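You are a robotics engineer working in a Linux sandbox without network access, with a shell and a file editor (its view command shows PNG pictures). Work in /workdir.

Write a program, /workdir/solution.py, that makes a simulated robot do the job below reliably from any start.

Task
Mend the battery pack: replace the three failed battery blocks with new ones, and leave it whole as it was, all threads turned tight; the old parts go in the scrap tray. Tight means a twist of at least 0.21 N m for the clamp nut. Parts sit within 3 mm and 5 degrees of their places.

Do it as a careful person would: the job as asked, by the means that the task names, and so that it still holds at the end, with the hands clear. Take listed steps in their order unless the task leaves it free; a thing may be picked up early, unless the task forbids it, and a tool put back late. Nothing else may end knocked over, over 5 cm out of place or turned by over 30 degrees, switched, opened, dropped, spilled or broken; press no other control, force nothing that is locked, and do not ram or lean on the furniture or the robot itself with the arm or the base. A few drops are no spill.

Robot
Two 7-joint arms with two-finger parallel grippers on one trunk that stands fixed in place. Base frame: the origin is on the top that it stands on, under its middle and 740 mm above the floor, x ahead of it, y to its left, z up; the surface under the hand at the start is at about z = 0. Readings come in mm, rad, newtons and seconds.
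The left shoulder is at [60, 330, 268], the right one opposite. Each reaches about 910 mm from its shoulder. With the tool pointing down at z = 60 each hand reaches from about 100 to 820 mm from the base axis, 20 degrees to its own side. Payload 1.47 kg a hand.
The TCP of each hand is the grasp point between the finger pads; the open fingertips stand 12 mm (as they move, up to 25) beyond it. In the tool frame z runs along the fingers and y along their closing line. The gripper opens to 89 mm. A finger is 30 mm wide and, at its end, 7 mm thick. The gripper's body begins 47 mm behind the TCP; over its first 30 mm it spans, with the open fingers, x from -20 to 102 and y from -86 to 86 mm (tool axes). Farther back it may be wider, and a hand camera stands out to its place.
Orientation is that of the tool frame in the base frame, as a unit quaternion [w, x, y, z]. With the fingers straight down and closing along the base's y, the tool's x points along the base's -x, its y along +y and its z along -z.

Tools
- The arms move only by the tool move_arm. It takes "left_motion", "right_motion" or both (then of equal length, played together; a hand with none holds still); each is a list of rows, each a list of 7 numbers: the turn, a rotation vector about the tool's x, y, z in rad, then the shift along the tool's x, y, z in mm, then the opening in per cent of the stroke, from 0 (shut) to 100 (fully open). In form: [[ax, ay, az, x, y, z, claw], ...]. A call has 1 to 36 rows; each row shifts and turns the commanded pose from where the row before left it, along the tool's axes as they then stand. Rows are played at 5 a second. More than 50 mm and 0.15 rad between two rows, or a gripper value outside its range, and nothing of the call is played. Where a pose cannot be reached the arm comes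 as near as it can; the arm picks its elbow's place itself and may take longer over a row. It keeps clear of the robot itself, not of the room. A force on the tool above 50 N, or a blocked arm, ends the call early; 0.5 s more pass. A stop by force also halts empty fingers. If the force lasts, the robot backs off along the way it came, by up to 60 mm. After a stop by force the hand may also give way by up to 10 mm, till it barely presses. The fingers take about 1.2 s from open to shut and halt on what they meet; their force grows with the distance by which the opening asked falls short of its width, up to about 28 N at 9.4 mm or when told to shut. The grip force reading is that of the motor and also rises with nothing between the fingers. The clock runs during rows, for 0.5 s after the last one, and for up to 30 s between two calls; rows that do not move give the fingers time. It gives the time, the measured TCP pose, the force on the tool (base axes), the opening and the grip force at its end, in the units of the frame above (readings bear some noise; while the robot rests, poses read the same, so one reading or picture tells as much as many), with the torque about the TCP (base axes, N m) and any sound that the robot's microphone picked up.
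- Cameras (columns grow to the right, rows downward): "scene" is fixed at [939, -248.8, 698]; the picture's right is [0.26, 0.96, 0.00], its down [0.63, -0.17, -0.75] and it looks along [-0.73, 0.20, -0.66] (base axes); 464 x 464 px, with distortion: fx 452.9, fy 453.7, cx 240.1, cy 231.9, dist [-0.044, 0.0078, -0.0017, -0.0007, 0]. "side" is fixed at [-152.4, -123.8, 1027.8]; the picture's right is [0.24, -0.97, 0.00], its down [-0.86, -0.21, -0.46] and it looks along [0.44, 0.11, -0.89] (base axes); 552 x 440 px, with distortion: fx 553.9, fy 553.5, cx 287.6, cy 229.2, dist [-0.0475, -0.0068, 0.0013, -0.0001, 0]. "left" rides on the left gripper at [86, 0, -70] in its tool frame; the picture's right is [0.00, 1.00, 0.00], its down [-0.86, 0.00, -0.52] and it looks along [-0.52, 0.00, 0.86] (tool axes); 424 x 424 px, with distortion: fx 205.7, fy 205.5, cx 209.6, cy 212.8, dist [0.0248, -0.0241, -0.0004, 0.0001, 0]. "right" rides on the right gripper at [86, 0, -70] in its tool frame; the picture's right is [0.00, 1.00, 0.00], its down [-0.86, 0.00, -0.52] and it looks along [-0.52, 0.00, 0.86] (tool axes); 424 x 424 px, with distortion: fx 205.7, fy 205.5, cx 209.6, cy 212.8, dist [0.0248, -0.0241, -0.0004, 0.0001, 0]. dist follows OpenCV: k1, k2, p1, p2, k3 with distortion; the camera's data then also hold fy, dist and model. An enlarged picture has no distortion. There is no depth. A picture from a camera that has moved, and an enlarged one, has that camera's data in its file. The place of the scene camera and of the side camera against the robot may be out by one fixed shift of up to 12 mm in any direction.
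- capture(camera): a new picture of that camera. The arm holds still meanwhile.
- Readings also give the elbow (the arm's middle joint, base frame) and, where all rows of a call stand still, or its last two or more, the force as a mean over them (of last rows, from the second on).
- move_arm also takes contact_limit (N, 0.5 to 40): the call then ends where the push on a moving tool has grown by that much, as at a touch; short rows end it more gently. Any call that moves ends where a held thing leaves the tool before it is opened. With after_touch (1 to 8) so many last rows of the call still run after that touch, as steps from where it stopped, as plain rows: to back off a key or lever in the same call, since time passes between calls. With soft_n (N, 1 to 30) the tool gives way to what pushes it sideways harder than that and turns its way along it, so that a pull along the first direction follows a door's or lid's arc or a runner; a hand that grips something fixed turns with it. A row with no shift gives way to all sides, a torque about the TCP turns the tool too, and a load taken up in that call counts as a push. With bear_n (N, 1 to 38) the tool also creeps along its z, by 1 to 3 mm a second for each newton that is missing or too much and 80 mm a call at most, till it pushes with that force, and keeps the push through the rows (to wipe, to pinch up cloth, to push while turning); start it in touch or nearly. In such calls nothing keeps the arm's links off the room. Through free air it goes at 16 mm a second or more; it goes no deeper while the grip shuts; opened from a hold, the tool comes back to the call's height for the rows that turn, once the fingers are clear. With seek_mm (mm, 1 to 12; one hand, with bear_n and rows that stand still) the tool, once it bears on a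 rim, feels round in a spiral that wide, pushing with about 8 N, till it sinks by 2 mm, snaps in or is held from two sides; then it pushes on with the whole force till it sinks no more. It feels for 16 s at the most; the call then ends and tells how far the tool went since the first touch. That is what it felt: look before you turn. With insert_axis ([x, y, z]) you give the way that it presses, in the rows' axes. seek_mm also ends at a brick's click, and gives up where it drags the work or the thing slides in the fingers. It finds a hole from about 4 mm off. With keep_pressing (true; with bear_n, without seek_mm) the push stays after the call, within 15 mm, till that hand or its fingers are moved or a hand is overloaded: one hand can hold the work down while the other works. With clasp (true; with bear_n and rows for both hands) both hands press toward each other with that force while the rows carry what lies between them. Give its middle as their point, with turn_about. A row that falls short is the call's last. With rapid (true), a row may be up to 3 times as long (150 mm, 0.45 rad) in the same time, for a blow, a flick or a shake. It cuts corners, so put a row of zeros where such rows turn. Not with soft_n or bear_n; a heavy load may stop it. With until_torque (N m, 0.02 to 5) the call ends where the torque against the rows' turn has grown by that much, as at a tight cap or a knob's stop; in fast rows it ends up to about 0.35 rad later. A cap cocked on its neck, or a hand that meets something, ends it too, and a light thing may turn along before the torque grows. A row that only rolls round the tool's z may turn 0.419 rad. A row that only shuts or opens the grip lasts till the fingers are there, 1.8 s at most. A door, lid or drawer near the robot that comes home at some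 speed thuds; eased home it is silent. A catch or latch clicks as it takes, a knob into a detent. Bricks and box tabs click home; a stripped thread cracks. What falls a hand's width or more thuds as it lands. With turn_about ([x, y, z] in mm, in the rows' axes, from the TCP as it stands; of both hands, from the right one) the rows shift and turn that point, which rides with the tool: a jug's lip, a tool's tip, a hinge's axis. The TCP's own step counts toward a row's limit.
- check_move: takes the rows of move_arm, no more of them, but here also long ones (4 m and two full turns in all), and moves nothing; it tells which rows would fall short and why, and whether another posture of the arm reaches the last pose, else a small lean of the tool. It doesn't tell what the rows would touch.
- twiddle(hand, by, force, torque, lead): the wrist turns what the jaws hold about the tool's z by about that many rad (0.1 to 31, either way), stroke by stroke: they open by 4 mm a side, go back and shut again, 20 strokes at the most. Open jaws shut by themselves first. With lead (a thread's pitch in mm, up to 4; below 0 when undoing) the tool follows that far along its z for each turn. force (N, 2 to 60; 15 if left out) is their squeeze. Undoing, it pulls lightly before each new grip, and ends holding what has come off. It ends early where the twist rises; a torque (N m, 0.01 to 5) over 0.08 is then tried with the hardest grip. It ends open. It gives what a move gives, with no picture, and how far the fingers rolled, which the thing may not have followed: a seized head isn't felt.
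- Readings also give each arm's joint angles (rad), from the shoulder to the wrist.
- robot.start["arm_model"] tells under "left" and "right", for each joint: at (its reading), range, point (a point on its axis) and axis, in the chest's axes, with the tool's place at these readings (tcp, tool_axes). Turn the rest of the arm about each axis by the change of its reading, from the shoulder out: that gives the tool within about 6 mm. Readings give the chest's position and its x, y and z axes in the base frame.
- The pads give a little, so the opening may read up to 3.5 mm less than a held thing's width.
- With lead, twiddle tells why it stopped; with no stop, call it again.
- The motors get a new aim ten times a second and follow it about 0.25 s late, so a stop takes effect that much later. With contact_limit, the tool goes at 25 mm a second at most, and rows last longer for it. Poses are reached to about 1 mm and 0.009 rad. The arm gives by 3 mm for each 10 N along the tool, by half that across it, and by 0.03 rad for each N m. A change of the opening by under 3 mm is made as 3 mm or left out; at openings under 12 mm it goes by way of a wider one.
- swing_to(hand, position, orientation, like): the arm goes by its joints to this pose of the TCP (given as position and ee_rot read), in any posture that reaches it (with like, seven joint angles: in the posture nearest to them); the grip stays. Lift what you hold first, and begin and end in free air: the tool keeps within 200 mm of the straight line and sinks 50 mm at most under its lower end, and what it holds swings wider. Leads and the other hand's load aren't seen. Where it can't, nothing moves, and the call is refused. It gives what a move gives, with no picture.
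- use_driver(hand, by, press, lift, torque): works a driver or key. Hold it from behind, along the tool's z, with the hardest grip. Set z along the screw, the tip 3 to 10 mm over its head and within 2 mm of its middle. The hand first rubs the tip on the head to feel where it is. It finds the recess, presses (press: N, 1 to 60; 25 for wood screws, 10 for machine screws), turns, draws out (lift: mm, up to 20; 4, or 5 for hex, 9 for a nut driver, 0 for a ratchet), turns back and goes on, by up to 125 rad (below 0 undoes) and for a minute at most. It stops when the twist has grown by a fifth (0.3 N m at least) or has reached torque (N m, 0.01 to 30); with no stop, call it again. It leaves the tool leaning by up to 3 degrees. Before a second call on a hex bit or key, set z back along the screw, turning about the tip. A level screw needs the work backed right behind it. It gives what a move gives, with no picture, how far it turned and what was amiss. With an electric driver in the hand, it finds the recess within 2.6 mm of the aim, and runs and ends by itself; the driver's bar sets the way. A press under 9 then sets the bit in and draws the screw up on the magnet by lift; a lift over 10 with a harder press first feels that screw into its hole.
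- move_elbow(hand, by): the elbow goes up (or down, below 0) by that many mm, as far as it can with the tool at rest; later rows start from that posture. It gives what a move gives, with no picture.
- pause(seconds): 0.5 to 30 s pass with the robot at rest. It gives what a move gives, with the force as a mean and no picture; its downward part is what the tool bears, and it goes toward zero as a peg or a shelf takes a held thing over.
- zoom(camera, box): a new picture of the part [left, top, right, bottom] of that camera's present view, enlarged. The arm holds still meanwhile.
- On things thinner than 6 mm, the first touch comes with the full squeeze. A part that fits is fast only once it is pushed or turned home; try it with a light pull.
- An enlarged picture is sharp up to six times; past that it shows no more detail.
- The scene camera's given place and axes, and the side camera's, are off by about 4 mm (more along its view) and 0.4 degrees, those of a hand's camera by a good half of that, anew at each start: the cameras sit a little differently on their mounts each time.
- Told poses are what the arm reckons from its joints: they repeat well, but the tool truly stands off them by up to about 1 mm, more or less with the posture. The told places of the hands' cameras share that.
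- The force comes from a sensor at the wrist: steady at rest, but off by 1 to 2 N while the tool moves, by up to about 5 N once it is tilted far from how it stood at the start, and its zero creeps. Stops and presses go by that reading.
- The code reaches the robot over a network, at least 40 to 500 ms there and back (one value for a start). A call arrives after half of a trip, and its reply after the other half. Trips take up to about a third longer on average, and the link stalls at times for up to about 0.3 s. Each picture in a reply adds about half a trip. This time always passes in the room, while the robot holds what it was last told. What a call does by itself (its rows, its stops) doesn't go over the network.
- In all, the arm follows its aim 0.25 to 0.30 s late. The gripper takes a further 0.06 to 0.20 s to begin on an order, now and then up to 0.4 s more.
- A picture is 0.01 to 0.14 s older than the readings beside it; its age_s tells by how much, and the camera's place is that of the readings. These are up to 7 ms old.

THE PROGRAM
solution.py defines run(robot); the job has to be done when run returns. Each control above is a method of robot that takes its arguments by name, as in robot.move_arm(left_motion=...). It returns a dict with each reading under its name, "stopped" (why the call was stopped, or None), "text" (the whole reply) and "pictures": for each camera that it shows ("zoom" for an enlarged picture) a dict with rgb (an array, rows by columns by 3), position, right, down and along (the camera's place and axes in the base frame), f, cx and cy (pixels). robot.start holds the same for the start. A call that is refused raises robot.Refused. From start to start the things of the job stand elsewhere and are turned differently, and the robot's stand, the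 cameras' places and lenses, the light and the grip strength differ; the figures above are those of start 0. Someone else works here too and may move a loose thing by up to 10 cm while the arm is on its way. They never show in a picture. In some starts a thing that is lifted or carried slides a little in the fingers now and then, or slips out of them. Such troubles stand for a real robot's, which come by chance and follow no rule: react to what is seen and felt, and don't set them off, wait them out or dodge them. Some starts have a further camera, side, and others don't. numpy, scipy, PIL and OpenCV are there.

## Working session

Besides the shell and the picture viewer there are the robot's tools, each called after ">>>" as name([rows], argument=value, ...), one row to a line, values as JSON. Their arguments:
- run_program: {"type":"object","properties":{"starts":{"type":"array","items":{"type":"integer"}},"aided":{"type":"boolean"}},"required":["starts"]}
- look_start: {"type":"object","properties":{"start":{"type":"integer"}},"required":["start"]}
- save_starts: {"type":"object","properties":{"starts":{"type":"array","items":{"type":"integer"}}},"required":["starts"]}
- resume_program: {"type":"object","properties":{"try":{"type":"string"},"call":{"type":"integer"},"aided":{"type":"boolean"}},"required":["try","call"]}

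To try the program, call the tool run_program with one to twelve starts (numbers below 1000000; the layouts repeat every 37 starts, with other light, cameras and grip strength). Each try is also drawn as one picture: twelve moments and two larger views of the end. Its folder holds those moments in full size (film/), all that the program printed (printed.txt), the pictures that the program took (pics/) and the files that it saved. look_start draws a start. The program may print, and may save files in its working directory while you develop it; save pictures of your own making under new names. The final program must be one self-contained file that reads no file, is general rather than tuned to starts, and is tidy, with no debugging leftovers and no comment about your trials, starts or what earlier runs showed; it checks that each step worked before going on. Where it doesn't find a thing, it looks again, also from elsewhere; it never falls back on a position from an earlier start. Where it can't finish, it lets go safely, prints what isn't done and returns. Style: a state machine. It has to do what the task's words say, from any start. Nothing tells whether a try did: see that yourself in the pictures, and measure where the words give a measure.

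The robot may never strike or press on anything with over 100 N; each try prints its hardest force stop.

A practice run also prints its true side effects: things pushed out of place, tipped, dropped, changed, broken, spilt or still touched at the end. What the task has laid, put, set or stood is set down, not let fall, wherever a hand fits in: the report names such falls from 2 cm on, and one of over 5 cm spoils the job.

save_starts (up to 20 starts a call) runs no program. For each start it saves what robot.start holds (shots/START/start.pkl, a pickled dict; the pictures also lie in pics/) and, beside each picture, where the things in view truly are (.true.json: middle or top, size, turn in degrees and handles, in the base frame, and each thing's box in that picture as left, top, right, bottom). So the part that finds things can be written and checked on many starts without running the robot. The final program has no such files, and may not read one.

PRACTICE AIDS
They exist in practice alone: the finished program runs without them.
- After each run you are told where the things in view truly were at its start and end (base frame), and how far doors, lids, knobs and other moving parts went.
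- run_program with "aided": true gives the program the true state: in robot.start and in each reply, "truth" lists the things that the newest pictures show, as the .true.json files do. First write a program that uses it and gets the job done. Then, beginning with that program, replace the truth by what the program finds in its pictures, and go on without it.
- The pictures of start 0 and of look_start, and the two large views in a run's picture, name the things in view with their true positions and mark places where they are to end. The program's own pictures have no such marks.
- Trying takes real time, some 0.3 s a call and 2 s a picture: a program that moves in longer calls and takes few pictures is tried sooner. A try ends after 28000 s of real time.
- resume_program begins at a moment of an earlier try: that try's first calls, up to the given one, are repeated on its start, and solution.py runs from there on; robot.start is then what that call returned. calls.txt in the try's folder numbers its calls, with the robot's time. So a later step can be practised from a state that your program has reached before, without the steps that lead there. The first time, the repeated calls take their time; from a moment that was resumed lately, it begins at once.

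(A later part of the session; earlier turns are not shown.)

```bash
cd /workdir && cat src/b_models.py
```

```text
# ---------------------------------------------------------------- the gripper

WRIST_POINT = (0, 0, -247)      # where the wrist bends, in the tool frame
STROKE = 88.8                   # the opening at 100 per cent


def fingertip(opening):
    """How far the fingertips stand beyond the TCP."""
    return 25 - 13 * (max(opening - 20, 0) / 69) ** 2


def gripper_solids(opening):
    """What the hand's camera sees of the gripper, as convex solids in the tool frame."""
    half, tip = opening / 2, fingertip(opening)
    solids = [box((-22, 22), (-60, 60), (-66, -43))]
    for side in (-1, 1):
        solids.append(np.r_[box((-16, 16), (side * (half - 0.3), side * (half + 8)), (tip + 1, tip + 1)),
                            box((-16, 16), (side * (half - 0.3), side * (half + 16)), (tip - 45, tip - 8))])
        solids.append(np.r_[box((-19, 19), (side * half, side * (half + 26)), (tip - 55, tip - 38)),
                            box((-19, 19), (side * 10, side * (55 + 0.4 * half)), (-60, -55))])
    return solids


@cache
def gripper_points(opening):
    """Points on the hull of the gripper and wrist, in the tool frame."""
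    half, tip, wide = opening / 2, fingertip(opening), 50 + 0.41 * opening
    points = [outline((-22, 22), (-wide, wide), z) for z in (-47, -62)]
    points += [outline((22, 104), (-45, 45), -47), outline((-45, 110), (-50, 50), -90, 20)]
    points += [ring(0, 0, z, radius) for z, radius in ((-140, 55), (-200, 55), (-270, 70))]
    for side, z in product((-1, 1), np.linspace(tip, -38, 8)):
        thick = np.interp(-z, (-tip, 9 - tip, 35 - tip, 30), (7, 14.5, 16, 42))
        points.append(outline((-15, 15), (side * half, side * (half + thick)), z))
    return np.vstack(points)


# ---------------------------------------------------------------- the parts

SLOTS = (-105, -63, -21, 21, 63, 105)   # along the pack
STUD, RAIL = 140, 38                    # studs and pins along the pack; bus bars across it
FLOOR, BLOCK_TOP, BAR_SEAT, PIN_TOP, TRAY_FLOOR = 6, 68, 72, 82, 4
NUT_SEAT, NUT_START, STUD_TOP = 76, 83, 86
THREAD, POCKET = 1.25, 17               # the nuts' pitch; the depth of a block's pocket
MATERIALS = ('table', 'plain', 'pale', 'red', 'orange', 'yellow', 'green', 'any')

# The tool's pose in a part's frame, the width between the fingers, a cost that is 0 for the part's usual grip,
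# and the ways to put the part down with it, as (steps left until it stands, pose), the best first.
Grip = namedtuple('Grip', 'pose width cost rests')


def slab(material, x, y, z, rounded=False):
    """A solid from a pair of limits, or a half width, for each axis; a rounded one is an upright cylinder."""
    low, high = np.transpose([sorted(limits) if np.ndim(limits) else (-limits, limits) for limits in (x, y, z)])
    return np.r_[(low + high) / 2, (high - low) / 2, rounded, MATERIALS.index(material)]


def rod(material, x, y, z, radius):
    return slab(material, (x - radius, x + radius), (y - radius, y + radius), z, True)


def can_lay(steps, T, grip, width):
    """Whether a grip lets the hand put a part down at T. To draw a bar over, it has to lean to that side."""
    tool = T @ grip
    lowest = apply(tool, gripper_points(round(width) + (3 if steps % 1 else 6)))[:, 2].min()
    if steps % 1:
        return within_lean(tool) and lowest > -1 and width > 11 and abs(grip[0, 0]) > 0.99 and tool[1, 2] * T[2, 1] < 0
    return within_lean(tool) and lowest > 1


class Model:
    """The shape and look of a kind of part. Its frame stands on its foot, with x along it toward the red end or side.

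    solids: its body, from slab and rod. marks: convex outlines or single edges to fit, each with its channel.
    pattern: rectangles (material, x, y, length, width, weight) as seen from above at the height face.
    period: the turn after which it looks the same. hold: the TCP's height and the width at its usual grip, and
    its weight in N. rests: the ways to put it down, as (steps left until it stands, roll, pitch).
    studs: the height and the span of two studs on its top, by which it can be taken where no other grip fits.
    """

    def __init__(self, solids, marks, pattern, face, period, hold=(0, 0, 0), rests=(), studs=None):
        self.solids, self.marks, self.pattern, self.face, self.period = np.array(solids), marks, pattern, face, period
        (self.height, self.width, self.weight), self.studs = hold, studs
        self.turns = range(0, 360, 30 if period < 90 else 180)
        self.half = (abs(self.solids[:, :3]) + self.solids[:, 3:6]).max(0) * (1, 1, 0.5)
        self.centre = np.array([0, 0, self.half[2]])
        self.corners = self.centre + self.half * box((-1, 1), (-1, 1), (-1, 1))
        self.rests = [(steps, pose(pitch=pitch) @ pose(**{'yaw' if period < 90 else 'roll': roll}))
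                      for steps, roll, pitch in rests]

    def gap(self, points):
        """How far points in its frame lie outside its body."""
        offset = abs(points[..., None, :] - self.solids[:, :3])
        radial = np.hypot(offset[..., :1], offset[..., 1:2]) * (1, 0, 0) + offset * (0, 0, 1)
        return outside(np.where(self.solids[:, 6:7] > 0, radial, offset) - self.solids[:, 3:6]).min(-1)

    def cast(self, origin, rays):
        """How far along the rays its body is first met, all solids taken as boxes, and the material there."""
        rays = np.float32(rays + 1e-7)[..., None, :]
        middle, reach = np.float32(self.solids[:, :3] - origin) / rays, np.float32(self.solids[:, 3:6]) / abs(rays)
        near, far = (middle - reach).max(-1), (middle + reach).min(-1)
        near[(near > far) | (near < 0)] = np.inf
        return near.min(-1), self.solids[near.argmin(-1), 7]

    @cached_property
    def skin(self):
        """Points spread evenly over its surface in no order, as rows of place, normal times area, and material."""
        step, rows = np.sqrt((self.solids[:, 3:6].prod(1, keepdims=True) / self.solids[:, 3:6]).sum() / 700), []
        for solid, axis, side in product(self.solids, range(3), (-1, 1)):
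            cells = [np.linspace(-1, 1, 2 * int(2 * half / step) + 3)[1::2] for half in solid[3:6]]
            cells[axis] = [side]
            unit = np.array(list(product(*cells)), float)
            normal = np.tile(side * np.eye(3)[axis], (len(unit), 1))
            area = 4 * solid[3:6].prod() / solid[3 + axis] / len(unit) * (np.pi / 4 if solid[6] else 1)
            if solid[6]:
                unit[:, :2] *= (abs(unit[:, :2]).max(1) / np.hypot(unit[:, 0], unit[:, 1] + 1e-9))[:, None]
                normal = normal if axis == 2 else unit * (1, 1, 0)
            points = solid[:3] + unit * solid[3:6]
            exposed = self.gap(points + 0.05 * normal) > 0
            rows.append(np.c_[points, area * normal, np.full(len(unit), solid[7])][exposed])
        return np.random.default_rng(0).permutation(np.vstack(rows))

    def stance(self, attitude):
        """Its pose when it lies in an attitude with its middle over the origin."""
        x, y, _ = apply(attitude, self.centre)
        return pose(-x, -y, -apply(attitude, self.skin[:, :3])[:, 2].min()) @ attitude

    def nearest_rest(self, T):
        return max(self.rests, key=lambda rest: rest[1][2, :3] @ T[2, :3])

    def flattened(self, T, floor):
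        """The poses near T in which it lies by itself on a floor at some height."""
        middle, poses = apply(T, self.centre), []
        for steps, attitude in self.rests:
            up = T[:3, :3] @ attitude[2, :3]
            if steps % 1 == 0 and up[2] > 0.3:
                turn = Rotation.align_vectors((0, 0, 1), up)[0].as_rotvec(degrees=True)
                height = floor + apply(self.stance(attitude), self.centre)[2]
                poses.append(twist([*middle[:2], height, *turn]) @ pose(*-middle) @ T)
        return np.array(poses)

    @cached_property
    def usual_grips(self):
        return [Grip(pose(z=self.height, yaw=turn) @ DOWN, self.width, 0, [(0, np.eye(4))]) for turn in self.turns]

    @cached_property
    def other_grips(self):
        """All grips at which both pads meet enough of it, and with which it can be put down again."""
        closings = [pose(yaw=turn) for turn in self.turns] + [pose(roll=90), pose(roll=-90)]
        rests = [(steps, self.stance(attitude)) for steps, attitude in self.rests]
        areas, grips = np.linalg.norm(self.skin[:, 3:6], axis=1), []
        for closing, quarter, angle in product(closings, range(0, 360, 90), (0, 15, 35, 55, 75)):
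            frame = pose(*self.centre) @ closing @ pose(pitch=quarter + angle)
            x, y, z = apply(inv(frame), self.skin[:, :3]).T
            for shift, depth in product((0, -6, 6, -12, 12, -24, 24, -60, 60, -110, 110), (9, 12, 16, 21, 27)):
                edge = np.minimum(15 - abs(x - shift), z[abs(x - shift) < 15].min(initial=999) + depth - z)
                if not (edge > 1).any():
                    continue
                low, high = y[edge > -2].min(), y[edge > -2].max()
                pads = [(edge > 1) & (abs(y - side) < 1.3) for side in (low, high)]
                area = min(areas[pad].sum() for pad in pads)
                if area > 40 and high - low < 70:
                    tip, lever = z[edge > 0].min() + depth, np.hypot(x[pads[0]].mean(), z[pads[0]].mean())
                    tool = frame @ pose(shift, (low + high) / 2, tip - fingertip(high - low))
                    fitting = [rest for rest in rests if can_lay(*rest, tool, high - low)]
                    if fitting and self.weight * lever < 8 * np.sqrt(area):     # else it swings round in the fingers
                        grips.append(Grip(tool, high - low, 10 + 4 * (25 + lever) / np.sqrt(area), fitting))
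        for turn in (90, 270) if self.studs else ():
            height, span = self.studs
            grips.append(Grip(pose(z=height + fingertip(span), yaw=turn) @ DOWN, span, 200, rests[:1]))
        return grips


def placed(marks, T):
    return [(channel, apply(T, points)) for channel, points in marks]


def joined(things):
    """One model of things, given as (model, pose), that stand square to each other."""
    solids = [np.c_[apply(T, model.solids[:, :3]), model.solids[:, 3:6] @ abs(T[:3, :3]).T, model.solids[:, 6:]]
              for model, T in things]
    return Model(np.vstack(solids), [mark for model, T in things for mark in placed(model.marks, T)], (), 0, 360)


def block_model(body, label):
    solids = [slab(body, 48, 12.5, (0, 62)), slab(label, 48.1, 12.6, (32, 56)), slab(label, 27, 11, (62, 62.2)),
              slab('red', (28, 48.1), 12.6, (56, 61)), slab('red', (29, 47), 11, (62, 62.2)),
              *(rod('plain', x, 0, (62, 66), 4) for x in (-RAIL, RAIL))]
    marks = [(label, patch(0, 0, 62.2, 54, 22)), ('red', patch(RAIL, 0, 62.2, 18, 22)),
             *(('white', ring(x, 0, 66, 3.8)) for x in (-RAIL, RAIL))]
    pattern = [(label, 0, 0, 54, 20, 0.4), ('red', RAIL, 0, 18, 20, 0.6), ('red', RAIL, 0, 44, 46, -0.45),
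               ('plain', -RAIL, 0, 18, 20, 0.2)]
    rests = [(0, 0, 0), (1, 0, 90), (1, 0, -90), (2, 90, 0), (2, -90, 0)]
    return Model(solids, marks, pattern, 62, 360, (61.5, 25, 3.6), rests, (62.3, 2 * RAIL + 8))


def bar_rests(lying):
    """Half steps stand on an edge: from there a bar is drawn over on to its foot, or from its back on to its side."""
    return [(steps, side * roll, 0) for steps, roll in ((0, 0), (0.5, 52), (1, lying), (1.5, 142)) for side in (-1, 1)]


def bus_bar_model(colour):
    material, strokes = ('red', [(10, 2.4), (2.4, 10)]) if colour == 'red' else ('plain', [(10, 2.4)])
    solids = [slab(material, 149, 8, (0.2, 12)), slab(material, 30, 7, (12, 24)), slab('orange', 128, 5, (0, 0.2))]
    marks = [('white', patch(x, 0, 12.4, *stroke)) for x in (-85, 85) for stroke in strokes]
    marks += [(colour, box((-149, 149), (-8, 8), (0, 12))), *(('hole', ring(x, 0, 12, 3.5)) for x in (-STUD, STUD))]
    return Model(solids, marks, (), 12, 180, (28.5, 16, 1.3), bar_rests(90))


def pack_model():
    solids = [slab('plain', 60, 155, (0, FLOOR)), *(slab('plain', (56 * k, 60 * k), 155, (0, 24)) for k in (-1, 1))]
    solids += [slab('plain', 53, (y + 14 * k, y + 17 * k), (0, 22)) for y in SLOTS for k in (-1, 1)]
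    marks = []
    for y in (-STUD, STUD):
        solids += [rod('plain', 0, y, (0, BLOCK_TOP), 5.5), rod('plain', 0, y, (0, STUD_TOP), 4)]
        for x, material in ((-RAIL, 'plain'), (RAIL, 'red')):
            solids += [slab(material, (x - 8, x + 8), (y - 7.5, y + 7.5), (0, BAR_SEAT)),
                       rod('yellow', x, y, (0, PIN_TOP), 2.5)]
            marks += [('brass', ring(x, y, PIN_TOP, 2))]
    pattern = [('red', RAIL, 0, 14, 298, 0.45), ('plain', -RAIL, 0, 14, 298, 0.15), ('yellow', 0, 0, 16, 306, 0.5),
               ('red', 0, 0, 14, 298, -0.3), ('yellow', 0, 0, 100, 360, -0.3)]
    return Model(solids, marks, pattern, 86, 360)


PACK = pack_model()
NEW_BLOCK, FAILED_BLOCK = block_model('plain', 'green'), block_model('pale', 'orange')
RED_BAR, BLACK_BAR = bus_bar_model('red'), bus_bar_model('black')
CLAMP_BAR = Model([slab('yellow', 153, 10, (0, 8)), slab('yellow', 95, 6, (8, 24))],
                  [('yellow', box((-153, 153), (-10, 10), (0.3, 7.7))),
                   *(('yellow', np.array([[152.7 * k, 8 * k, 7.6], [152.7 * k, -8 * k, 7.6]])) for k in (-1, 1))],
                  (), 10, 180, (35, 12, 1.5), bar_rests(104))
NUT = Model([rod('yellow', 0, 0, (16, 30), 13.6), rod('yellow', 0, 0, (0, 16), 9)], [('brass', ring(0, 0, 30, 13.2))],
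            (), 30, 1, (38, 27.5, 0.7), [(0, 0, 0), *((1, roll, 90) for roll in range(0, 360, 30)), (2, 0, 180)])
TRAY = Model([slab('red', 116, 96, (0, TRAY_FLOOR)), *(slab('red', (116 * k, 120 * k), 100, (0, 40)) for k in (-1, 1)),
              *(slab('red', 120, (96 * k, 100 * k), (0, 40)) for k in (-1, 1))],
             [('red', box((-120, 120), (-100, 100), (0, 40)))],
             [('red', 0, 0, 240, 200, 2.6), ('red', 0, 0, 300, 260, -2.6)], 30, 180)
COLUMN = Model([rod('any', 0, 0, (0, 500), 62)], (), (), 0, 1)     # the robot's post, and each of its shoulders
WALL = Model([slab('any', 700, 200, (0, 1000))], (), (), 0, 180)
LEAFLET = Model([slab('any', 95, 225, (0, 375))], (), (), 0, 360)
LEAFLET_FOOT = Model([slab('any', 96, 210, (0, 1))], (),           # its frame lies in the middle of the front edge
                     [('white', 40, 0, 80, 420, 0.4), ('table', 20, 0, 40, 420, -1), ('table', -10, 0, 20, 420, 0.3),
                      *(('table', 20, y, 40, 20, 0.2) for y in (-220, 220))], 0, 360)

RED_SEAT, BLACK_SEAT, CLAMP_SEAT = pose(RAIL, 0, BAR_SEAT, 90), pose(-RAIL, 0, BAR_SEAT, 90), pose(0, 0, BLOCK_TOP, 90)


def gauge_model(red_on, black_on):
    """The pack by its finest marks: the signs on the bus bars that are on it, and the pins of those that are off."""
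    marks, pins = [], [('brass', ring(x, 0, PIN_TOP - BAR_SEAT, 2)) for x in (-STUD, STUD)]
    for bar, seat, on in ((RED_BAR, RED_SEAT, red_on), (BLACK_BAR, BLACK_SEAT, black_on)):
        marks += placed([mark for mark in bar.marks if mark[0] == 'white'] if on else pins, seat)
    return Model(PACK.solids, marks, (), 0, 360)
```

```bash
cd /workdir && awk '/=== .*fit_bar clamp/{n++} n==2{print} /feel_load/{if(n==2) exit}' runs/045_start192/log.txt | cut -c1-200 | head -30; sed -n '/^def fit/,/^def /p' src/c_vision.py; sed -n '/^def refine/,/^def /p' src/c_vision.py; cat dev/fv.py
```

```text
=== fit_bar clamp bar call 457 t 866
458 870.7 r travel/fly n17  p[330.3, -500.9, 379.8] y27.7 j152 F[-0.6  0.3  0. ] T-0.01 w88.8
459 872.4 r POSTURE move_elbow use/park p[330.4, -499.7, 379.2] j[-12. -31. -14. 119.  -7.  91. 128.] e[-46.0, -319.8, 546.1]
   GRIP left clamp bar table cost0 width12.0 open32 steps0 tool[195.41  13.03  35.    89.93] lean0 wind157
462 880.9 l travel/fly n36  p[194.3, -50.4, 202.2] y89.7 j-23 F[-0.1 -0.1  0.2] T0.0 w32.3
463 882.2 l travel/fly n3  p[194.2, -50.0, 94.4] y89.6 j-20 F[-0.2  0.1  0.1] T-0.01 w32.3
   FIT close_in/sight v90 CLAMP_BAR q0.25 d[ 1.16  0.23 -0.    0.   -0.   -0.01] err[  0.64 -17.13  -0.  ] dyaw-0.1 tilt0  
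   FIT close_in/sight v90 CLAMP_BAR q0.67 d[-1.43  0.02  0.    0.    0.    0.25] err[ 0.51 -0.78  0.  ] dyaw0.0 tilt0  
465 883.9 l travel/fly n3  p[194.9, 29.2, 106.0] y89.6 j-28 F[-0.1  0.2 -0.4] T0.01 w32.3
466 884.8 l advance/fly n1  p[194.9, 28.7, 106.1] y89.6 j-27 F[ 0.  -0.3 -0.1] T0.01 w32.3
467 887.2 l close_in/advance n5 [4] p[195.1, 28.3, 66.7] y90.1 j-26 F[-0.4  0.2 -0.3] T0.0 w32.3
   FIT close_in/sight v91 CLAMP_BAR q0.93 d[-0.01 -0.57  1.25  0.    0.   -0.06] err[-0.07 -0.77  1.25] dyaw-0.0 tilt0  
469 889.5 l close_in/advance n4 [4] p[195.2, 28.3, 35.0] y90.1 j-25 F[-0.3  0.2  0.1] T-0.01 w32.3
   FIT close_in/sight v92 CLAMP_BAR q0.06 d[-0.   -0.16  0.02 -0.    0.   -0.06] err[ 0.34 -0.78  0.02] dyaw-0.0 tilt0  
   FIT close_in/sight v92 CLAMP_BAR q0.60 d[ 0.   -0.11 -0.32 -0.   -0.   -0.51] err[  0.27 -14.85  -0.32] dyaw-0.0 tilt0  
471 891.4 l squeeze/set_fingers n1  p[195.0, 28.6, 34.6] y90.1 j-25 F[-0.3  0.2 -0. ] T-0.02 w12.0
472 893.8 l rise/fly n8  p[195.6, 28.1, 125.2] y90.1 j-28 F[ 0.   0.2 -1.7] T0.0 w12.0
473 899.7 l travel/fly n25  p[314.7, 32.9, 144.1] y-90.3 j134 F[-0.1  0.6 -1.2] T0.0 w12.0
474 903.2 l feel_load/advance n13 [4] p[315.1, 32.0, 120.6] y-89.9 j136 F[ 0.1  0.3 -0.9] T0.01 w12.0 stopped in row 13 (left hand): touch
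def fit(views, model, T, spread, spans=WIDE, mount_spread=()):
    """Fits a pose to the outlines in the views; spread is how far each of its six freedoms may be off.

    With mount_spread the error in the camera's mount is fitted too. Gives the pose, the mount's correction and
    a quality: the share of the outline that was found where they put it, in the direction where it is least.
    """
    spread = np.r_[spread, mount_spread]
    x, unit, pivot = np.zeros(len(spread)), np.eye(len(spread)), pose(z=model.face)

    def unpack(x):
        values = np.r_[x * spread, np.zeros(6)]
        return T @ pivot @ twist(values[:6]) @ inv(pivot), twist(values[6:12])

    def misses(x):
        thing, mount = unpack(x)
        pixels = np.vstack([view.project(apply(thing, e[:, :3]), view.camera @ mount)[0]
                            for view, e in zip(views, edges)])
        return ((pixels - every[:, 3:5]) * every[:, 5:7]).sum(1)

    for span in spans:
        thing, mount = unpack(x)
        edges = [find_edges(view, view.camera @ mount, model, thing, span) for view in views]
        every = np.vstack(edges)
        miss = misses(x)
        slope = np.stack([(misses(x + 0.01 * e) - miss) / 0.01 for e in unit], 1)
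        step = np.zeros(len(x))
        for soft in np.geomspace(span, span / 4, 10):
            weight = every[:, 7] ** 2 / (1 + ((miss + slope @ step) / soft) ** 2) ** 2
            step = -np.linalg.solve(slope.T * weight @ slope + unit, slope.T * weight @ miss + x)
        x = x + step
    size = np.linalg.norm(every[:, 5:7], axis=1)
    normal = every[:, 5:7] / size[:, None]
    agree = (every[:, 7] > 0) & (abs(misses(x)) < 0.5 + 0.6 * size)
    shown, found = (normal.T * weight @ normal for weight in (every[:, 8], every[:, 8] * agree))
    return (*unpack(x), np.linalg.eigvals(np.linalg.solve(shown + 0.03 * np.eye(2), found)).real.min())


def weigh(views, skin, poses, gains=True):
def refine(views, model, poses, stages, level):
    """Improves poses by random trials, and gives them best first. Level ones only slide and turn on the table.

    Each stage is (poses kept, points of skin, rounds, step in mm). Poses under the table or above it are less likely.
    """
    random, middle, brood = np.random.default_rng(1), pose(*model.centre), 8
    scale = np.r_[1, 1, 1, 80 / np.linalg.norm(model.half * (1 - np.eye(3)), axis=1)]

    def score(trials):
        lowest = (trials[:, 2, :3] @ skin[:, :3].T).min(1) + trials[:, 2, 3]
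        gain, area = weigh(views, skin, trials)
        return gain + area * (0.03 * np.minimum(lowest + 1, 0) - 0.06 * ramp(lowest, 2, 14))

    for keep, count, rounds, step in stages:
        skin = model.skin[:count]
        scores = score(poses)
        best = np.argsort(-scores)[:keep]
        poses, scores = poses[best], scores[best]
        for _ in range(rounds):
            shape = len(poses), brood, 6
            moves = step * scale * random.normal(size=shape) * random.choice((0, 0, 0.4, 1), shape)
            if level:
                upward = poses[:, 2, :3, None] * poses[:, 2, None, :3]
                moves = np.concatenate([moves[..., :3] @ (np.eye(3) - upward), moves[..., 3:] @ upward], -1)
            trials = poses[:, None] @ middle @ twist(moves) @ inv(middle)
            tried = score(trials.reshape(-1, 4, 4)).reshape(-1, brood)
            better = tried.max(1) > scores
            poses[better], scores[better] = trials[better, tried.argmax(1)[better]], tried.max(1)[better]
    return poses[np.argsort(-scores)]


def locate(views, model, places, level=False):
"""offline: reload views / fits of a run"""
import sys,pickle,glob
sys.path.insert(0,'/workdir'); sys.path.insert(0,'/workdir/dev')
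from viz import *
def view(run,n):
    d=pickle.load(open(f'/workdir/runs/{run}/v/{n:03d}.pkl','rb')); p=dict(d['pic']); p['rgb']=cv2.imdecode(p['png'],1)
    v=View(p,d['mount'],d['cover']); v.d=d; return v
def fits(run): return pickle.load(open(f'/workdir/runs/{run}/fits.pkl','rb'))
def show(v,model,T,s=2,span=1):
    im=draw(v,[],s); e=find_edges(v,v.camera,model,T,span)
    px=v.project(apply(T,e[:,:3]))[0]; size=np.linalg.norm(e[:,5:7],axis=1); miss=((px-e[:,3:5])*e[:,5:7]).sum(1)
    ok=(e[:,7]>0)&(abs(miss)<0.5+0.6*size)
    for p,o in zip(px,ok): cv2.circle(im,tuple((((p+0.5)*s-0.5)*16).astype(int)),20,(255,255,0) if o else (255,0,255),-1,cv2.LINE_AA,4)
    return im
if __name__=='__main__':
    ims=[];lab=[]
    for a in sys.argv[3:]:
        run,ns=a.split(':')
        for n in map(int,ns.split(',')):
            v=view(run,n); F=[f for f in fits(run) if f['views']==[n]]
            if F:
                f=F[0]; ims.append(show(v,globals()[f['model']],f['result'],float(sys.argv[2]))); lab.append(f"{run} v{n} q{f['q']:.2f}")
            else: ims.append(draw(v,[],float(sys.argv[2]))); lab.append(f'{run} v{n}')
    mont(ims,'/workdir/tmp/m.png',int(sys.argv[1]),1,lab)
def seen(run,ns):
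    vs=[view(run,n) for n in ns]
    return [v.expect([(globals()[m],T) for m,T in v.d['things']],v.d['table']) for v in vs]
```

```bash
cd /workdir && python dev/fv.py 3 1.3 045_start192:70,71,72,73,90,92
```

```text
(no output)
```

View /workdir/tmp/m.png

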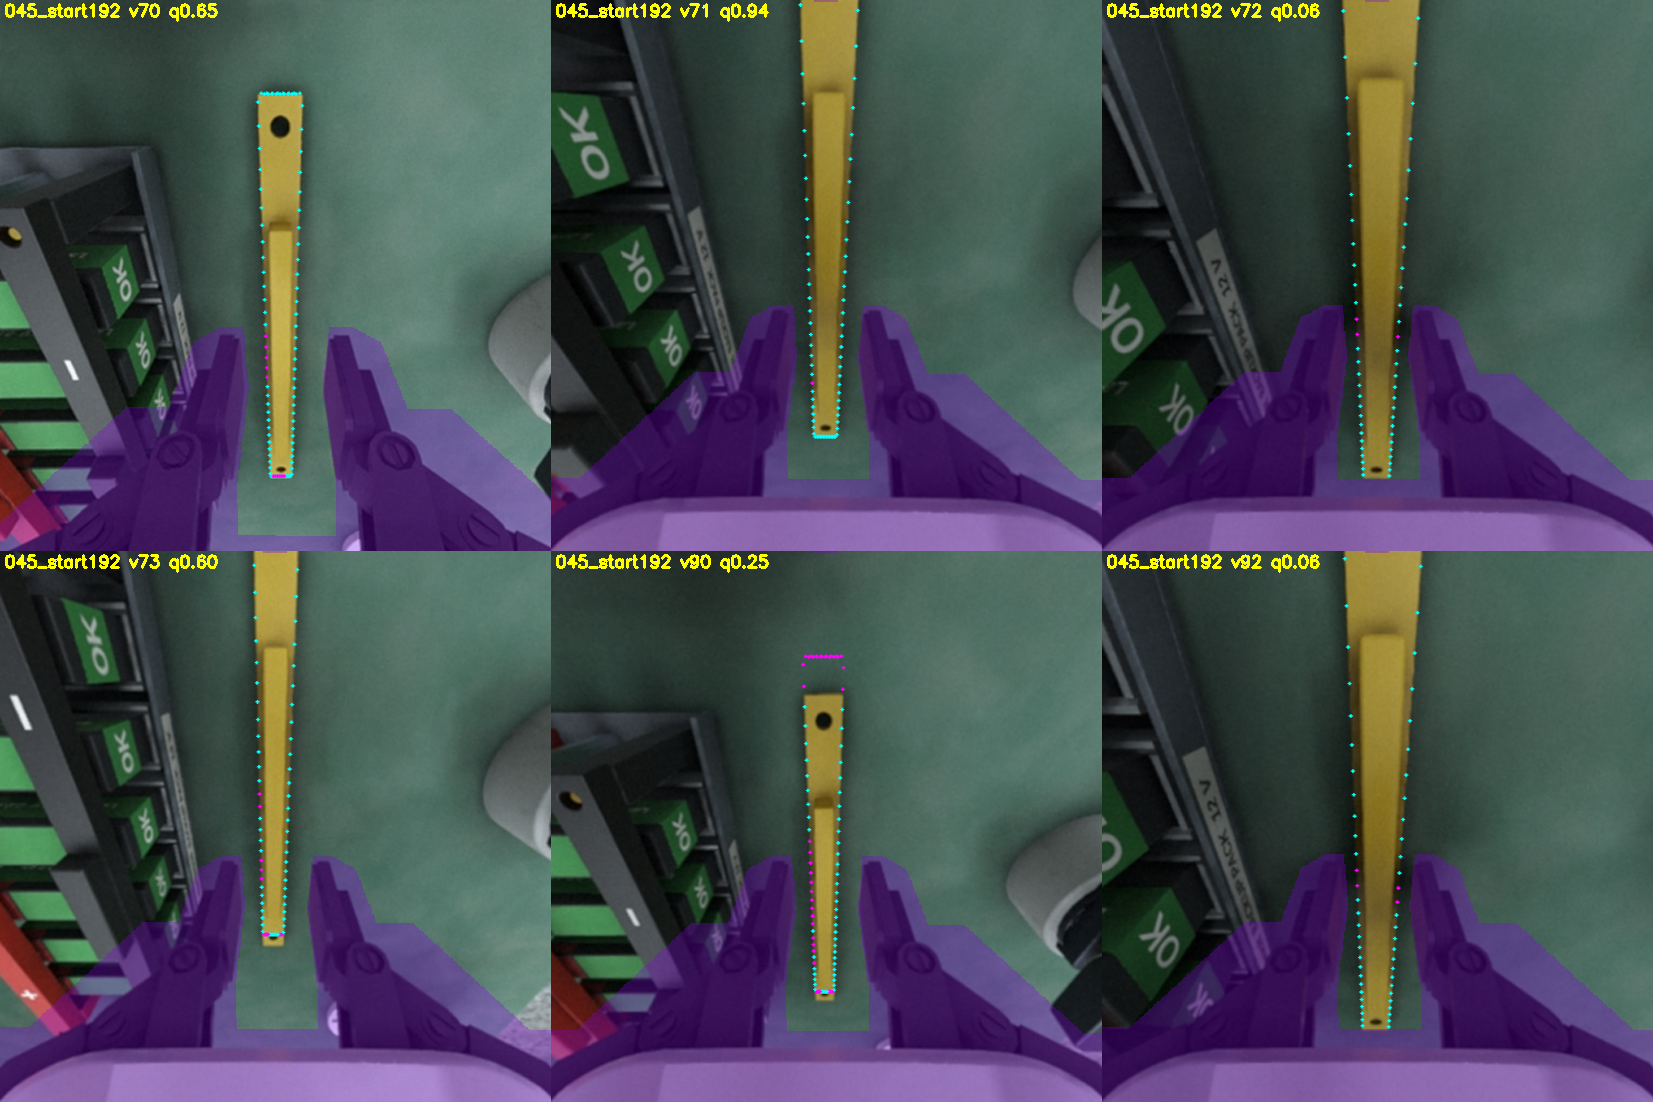

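```bash
cd /workdir && awk '/=== fit_block new block call 452/{p=1} p{print} /=== fit_block new block call 570/{exit}' runs/045_start197/log.txt | grep -v "orbit\|LIKE\|SEEK\|travel/fly.*w88" | cut -c1-200 | head -70
```

```text
=== fit_block new block call 452 t 806
453 811.4 l travel/fly n21  p[328.8, 500.1, 379.7] y-90.4 j69 F[-0.3 -0.1 -0.8] T0.02 w28.4
454 check right hand would fall short: row 20 (row 20: the arm is stretched; short by 40.0 mm and 0.0 rad; no clear posture reaches the last pose from here; it does with the tool turned by [0.122, 0.2
455 check left hand would fall short: row 17, 18, 19 (row 17: joint 2, 4 at its end (1 is at the shoulder); short by 4.0 mm and 0.0 rad; another posture of the arm reaches the last pose)
456 check left hand would fall short: row 19, 20 (row 19: joint 2, 4 at its end (1 is at the shoulder); short by 4.0 mm and 0.0 rad; another posture of the arm reaches the last pose)
   CPU 5.0
   GRIP left new block table cost17 width25.2 open45.2 steps0 tool[ 198.85  317.38   64.07 -117.58] lean15 wind248
458 820.9 l travel/fly n13  p[198.3, 317.6, 111.7] y-117.6 j57 F[ 0.2 -0.1  0.1] T0.01 w45.5
   FIT close_in/sight v107 NEW_BLOCK q0.98 d[ 0.3   0.39  0.   -0.   -0.    0.97] err[-0.21  0.45  0.  ] dyaw0.4 tilt0  
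460 824.0 l close_in/advance n6 [4] p[199.2, 317.5, 63.7] y-117.5 j91 F[-0.1 -0.3 -0.1] T0.03 w45.5
   FIT close_in/sight v108 NEW_BLOCK q0.90 d[ 0.82  0.56 -0.   -0.   -0.    1.04] err[-0.12  0.98 -0.  ] dyaw0.5 tilt0  
462 825.9 l squeeze/set_fingers n1  p[199.0, 317.5, 63.7] y-117.6 j91 F[-0.  -0.2  0.1] T0.05 w24.9
463 828.3 l rise/fly n8  p[198.5, 317.3, 153.6] y-117.6 j99 F[ 0.2 -0.2 -3.4] T0.02 w24.9
=== put_aside new block call 463 t 828
464 830.6 l POSTURE move_elbow can_go/route p[198.5, 317.3, 153.8] j[ -5. -69.  -9. 174.   4.  83.  54.] e[-194.1, 314.1, 423.2]
466 832.7 l travel/fly n8  p[323.9, 401.1, 154.0] y-151.0 j17 F[-0.2 -0.2  0. ] T0.03 w0.0 stopped in row 6 (left hand): the held thing left the tool; the commanded pose is now the measured one
!!! TROUBLE put_aside the new block slipped out of the fingers
=== recover  call 466 t 833
467 833.6 l recover/set_fingers n1  p[323.8, 401.1, 154.0] y-150.9 j17 F[-0.1 -0.4 -0. ] T0.02 w0.0
=== search new block call 467 t 834
477 847.9 l POSTURE move_elbow can_go/route p[321.2, 398.4, 300.0] j[  7. -44. -15. 140. -11.  83. -43.] e[-103.0, 363.8, 515.1]
481 854.2 l POSTURE move_elbow can_go/route p[321.3, 398.2, 300.1] j[  11.  -45.  -18.  140.  -12.   83. -131.] e[-104.0, 377.9, 512.1]
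483 855.6 l POSTURE move_elbow travel/route p[321.3, 398.3, 300.1] j[   0.  -43.  -11.  140.   -7.   82. -137.] e[-101.1, 340.1, 518.1]
   FIT run/search v113 NEW_BLOCK q0.30 d[ 2.05 -5.56  0.35 -5.07 -1.89  6.33] err[ 0.02  2.6  -3.11] dyaw-23.6 tilt90  
   SETTLE new block astray [324.65 425.46  12.6   20.46] tilt 90 err[-0.81  2.59 -0.4 ] dyaw-68.5 tilt90
=== fit_block new block call 494 t 869
495 872.0 l POSTURE move_elbow can_go/route p[310.5, 430.4, 209.9] j[-36. -41.  12. 154.   9.  67. 117.] e[-60.0, 231.1, 522.0]
   GRIP left new block astray cost23 width62.2 open82.2 steps1 tool[ 349.33  399.88   37.19 -165.  ] lean35 wind181
497 877.2 l travel/fly n21  p[350.1, 400.3, 103.2] y-165.2 j-0 F[ 0.  -0.5  0.1] T-0.01 w82.1
499 880.8 l close_in/advance n9 [4] p[349.4, 400.1, 37.5] y-165.2 j-1 F[-0.3 -0.5 -0.1] T0.0 w82.1
501 883.2 l squeeze/set_fingers n1  p[349.5, 399.7, 37.9] y-165.1 j-1 F[-0.4 -0.6  0.2] T0.05 w62.1
502 887.6 l pick/feel n12 [18] p[349.2, 400.0, 127.4] y-165.1 j0 F[-0.4 -0.4 -3.6] T0.0 w62.1
=== put_aside new block call 502 t 888
504 893.8 l travel/fly n21  p[361.4, 407.0, 155.4] y-60.2 j155 F[-1.2 -0.3 -4.5] T-0.11 w62.1
   BRING_OVER [ 321.42  413.5    48.1  -150.  ] tilt 90
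505 898.5 l set_down/advance n12 [4] p[361.3, 407.5, 66.2] y-60.2 j169 F[-1.1 -0.1 -3.7] T-0.1 w62.1 stopped in row 12 (left hand): touch
506 899.8 l let_go/set_fingers n1  p[361.3, 407.6, 66.2] y-60.2 j169 F[-1.2 -0.1 -1.6] T-0.1 w82.4
507 901.6 l rise/fly n5  p[360.9, 407.3, 120.6] y-60.1 j161 F[-1.1  0.  -0.8] T-0.11 w82.4
=== search new block call 507 t 902
508 902.9 l POSTURE move_elbow can_go/route p[361.3, 407.0, 120.3] j[-25.  12.  39. 134. -42.  87. 159.] e[165.9, 342.8, 546.2]
518 915.9 l POSTURE move_elbow can_go/route p[350.4, 430.0, 300.5] j[  8. -37. -20. 135. -12.  80. -42.] e[-71.9, 366.9, 532.0]
520 917.2 l POSTURE move_elbow travel/route p[350.5, 430.1, 300.3] j[ -3. -35. -12. 136.  -7.  79. -47.] e[-66.0, 335.9, 538.0]
523 923.5 l POSTURE move_elbow can_go/route p[350.4, 430.0, 299.1] j[ -10.  -34.   -7.  136.   -4.   78. -141.] e[-60.0, 314.0, 540.1]
   FIT run/search v123 NEW_BLOCK q0.40 d[ 0.3   1.05  1.65  1.45 -0.58 -0.06] err[-0.06 -0.3   0.06] dyaw0.4 tilt90  
   SETTLE new block astray [ 319.51  413.14   48.1  -151.07] tilt 90 err[-1.61 -0.9   0.1 ] dyaw-1.1 tilt90
=== fit_block new block call 535 t 937
536 940.0 l POSTURE move_elbow can_go/route p[309.8, 459.8, 209.5] j[-39. -38.  10. 153.   7.  65. 119.] e[-44.1, 234.0, 529.9]
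   GRIP left new block astray cost22 width25.2 open45.2 steps0 tool[ 356.2   433.42  102.69 -151.07] lean35 wind190
538 945.0 l travel/fly n20  p[355.6, 433.1, 101.5] y-151.1 j3 F[-0.1 -0.6 -0.4] T0.0 w45.2
540 946.3 l close_in/advance n1 [4] p[355.9, 433.1, 102.3] y-151.1 j3 F[-0.1 -0.5 -0.2] T-0.01 w45.2
542 948.1 l squeeze/set_fingers n1  p[355.7, 433.1, 102.8] y-151.0 j3 F[-0.4 -0.6  0.1] T0.02 w25.2
543 951.2 l pick/feel n12 [18] p[356.3, 433.7, 165.0] y-151.0 j5 F[ 0.  -0.4 -0.3] T-0.01 w0.0 stopped in row 9 (left hand): the held thing left the tool; the commanded pose is now the measured one
!!! TROUBLE fit_block the new block slipped out of the fingers
=== recover  call 543 t 951
544 952.1 l recover/set_fingers n1  p[356.3, 433.7, 165.0] y-151.0 j5 F[-0.1 -0.5 -0.3] T0.0 w0.0
=== search new block call 544 t 952
557 972.5 l POSTURE move_elbow can_go/route p[349.2, 429.5, 300.3] j[  -4.  -35.  -11.  136.   -6.   79. -125.] e[-66.0, 330.8, 537.9]
567 984.7 l POSTURE move_elbow can_go/route p[316.7, 413.8, 210.1] j[-31. -41.  11. 154.   8.  67.  40.] e[-67.0, 240.9, 522.1]
   FIT run/search v133 NEW_BLOCK q0.37 d[ 4.11  8.31 -0.04  7.34 -2.93 -7.27] err[-3.15  2.28 -4.61] dyaw-43.1 tilt90  
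   SETTLE new block astray [ 271.74  401.98   12.6  -160.95] tilt 90 err[-0.99  2.62 -0.4 ] dyaw1.1 tilt90
=== fit_block new block call 570 t 988
```

```bash
cd /workdir && for r in runs/039_* runs/045_*; do echo -n "$r: "; grep -h "_LOAD" $r/log.txt | tr -d '[]' | awk '{printf "%s ", $4}'; echo -n " | "; grep -h "set_down/advance" $r/log.txt | sed 's/.*p\[[^,]*, [^,]*, \([^]]*\)\].*/\1/' | tr '\n' ' '; echo " | slips $(grep -c 'TROUBLE.*slipped' $r/log.txt) searches $(grep -c '=== search' $r/log.txt)"; done
```

```text
runs/039_start111: 0.05 -0.15 0.2 1.08 0.33 -0.5 -1.1 0.2  | 37.5 37.9 34.7 28.4 28.5 65.3 65.8 65.8  | slips 0 searches 0
runs/039_start112: -0.37 0.23 0.63 0.67 0.78 0.56 0.38 0.2 -0.8 -0.8  | 38.1 38.6 34.9 28.8 28.3 66.0 65.4 65.1  | slips 0 searches 0
runs/039_start113: 0.44 0.72 -1.32 0.1 -0.8 0.4  | 37.9 37.8 34.4 28.3 32.1 66.1 65.6 66.0  | slips 0 searches 0
runs/039_start114: 0.67 0.36 -0.33 -1.5 -0.8 0.1  | 38.5 38.1 34.3 27.9 28.3 65.7 65.1 65.0 65.2  | slips 0 searches 1
runs/039_start115: 4.09 -0.25 0.95 0.39 0.18 -0.6 0.3 -0.8  | 38.3 38.0 35.8 27.6 28.6 66.0 65.3 65.6  | slips 0 searches 0
runs/039_start116: -0.3 0.23 0.65 -0.3 -0.2 -0.3  | 38.4 37.9 34.8 28.1 28.2 65.6 64.8 66.1 65.1  | slips 0 searches 1
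runs/039_start123: 0.41 0.44 1.59 -0.9 2. -0.1  | 37.7 38.2 37.9 27.8 27.7 66.0 65.6 66.0 64.5 33.3  | slips 3 searches 7
runs/039_start124: 0.46 0.26 0.26 -0.5 -0.2 -0.8  | 37.9 38.0 35.6 27.2 28.5 65.9 65.6 64.7  | slips 0 searches 0
runs/039_start127: -0.13 3.87 4.47 -1.6 -0.7 -0.3  | 38.0 37.7 34.4 30.4 28.1 65.8 65.8 65.6  | slips 1 searches 1
runs/039_start129: 8.85 0.23 2.16 -0.2 2.9 -0.  | 37.6 37.8 35.5 28.3 28.3 66.0 65.8 64.9  | slips 3 searches 3
runs/039_start80: 1.64 -0.47 0.28 -1. -1.1 0.1  | 37.4 37.7 34.9 27.9 27.5 65.3 65.7 65.7  | slips 0 searches 0
runs/039_start81: -0.61 -0.28 0.15 -1.2 -0.6 -0.2  | 38.1 38.5 34.6 28.6 28.5 65.0 65.5 67.0  | slips 0 searches 0
runs/045_start186: 4.12 0.73 -0.07 -0.13 -0.56 -0.5 -1. -0.2  | 37.9 38.2 35.1 27.8 28.8 65.6 65.2 65.6  | slips 0 searches 1
runs/045_start187: -0.03 -0.1 -0.73 -0.1 -0.5 -0.3  | 38.1 38.0 34.6 27.7 27.9 65.5 65.9 65.8  | slips 0 searches 0
runs/045_start188: 0.48 0.21 0.9 -0.6 -0.8 0.2  | 37.9 37.8 35.8 28.2 28.8 65.7 65.1 65.1 63.7  | slips 0 searches 1
runs/045_start189: -0.11 0.21 -0.38 -0.5 0.1 3.2  | 38.1 37.6 34.5 28.1 28.0 72.4 65.6 68.3  | slips 1 searches 1
runs/045_start190: -0.1 1.48 0.26 -0.66 1.26 -0.5 -0.5 -0.2  | 38.0 38.3 34.4 27.9 28.5 65.8 65.7 65.3  | slips 0 searches 1
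runs/045_start191: 0.25 -0.06 0.11 -1.1 -0.3 1.2  | 38.2 38.3 34.3 28.3 28.8 65.4 66.1 65.6  | slips 0 searches 0
runs/045_start192: 0.48 0.78 0.51 0.09 0.5 0.51 1. -1. -1.7 1.34 -0.44 -0.4  | 37.6 37.6 35.3 28.0 29.5 66.0 64.8 65.7 35.6 34.2  | slips 0 searches 0
runs/045_start193: -0.17 0.64 -1.19 -0. -0.2 1.1  | 37.9 38.1 34.9 28.9 27.3 66.2 64.9 65.2  | slips 0 searches 0
runs/045_start194: 0.1 0.02 0.98 -0.5 -0.7 0.3  | 38.3 37.9 34.8 27.4 28.2 65.8 64.8 64.9  | slips 0 searches 0
runs/045_start195: 0.89 0.19 0.2 -0.8 -0. 0.5  | 38.2 37.8 34.8 28.5 27.5 65.5 64.8 65.2 64.4  | slips 0 searches 2
runs/045_start196: 0.15 -0.11 -0.12 0.28 0.65 -0.9 -0.5 1.1  | 38.5 37.7 33.9 28.6 28.2 66.2 65.5 65.4 63.1  | slips 1 searches 2
runs/045_start197: -0.16 -1.09 0.28 -1.2 -0.6 -0.4  | 38.3 38.1 34.8 43.2 69.4 45.3 27.8 64.9 65.4 69.9 66.2 36.0 39.7  | slips 4 searches 11
```

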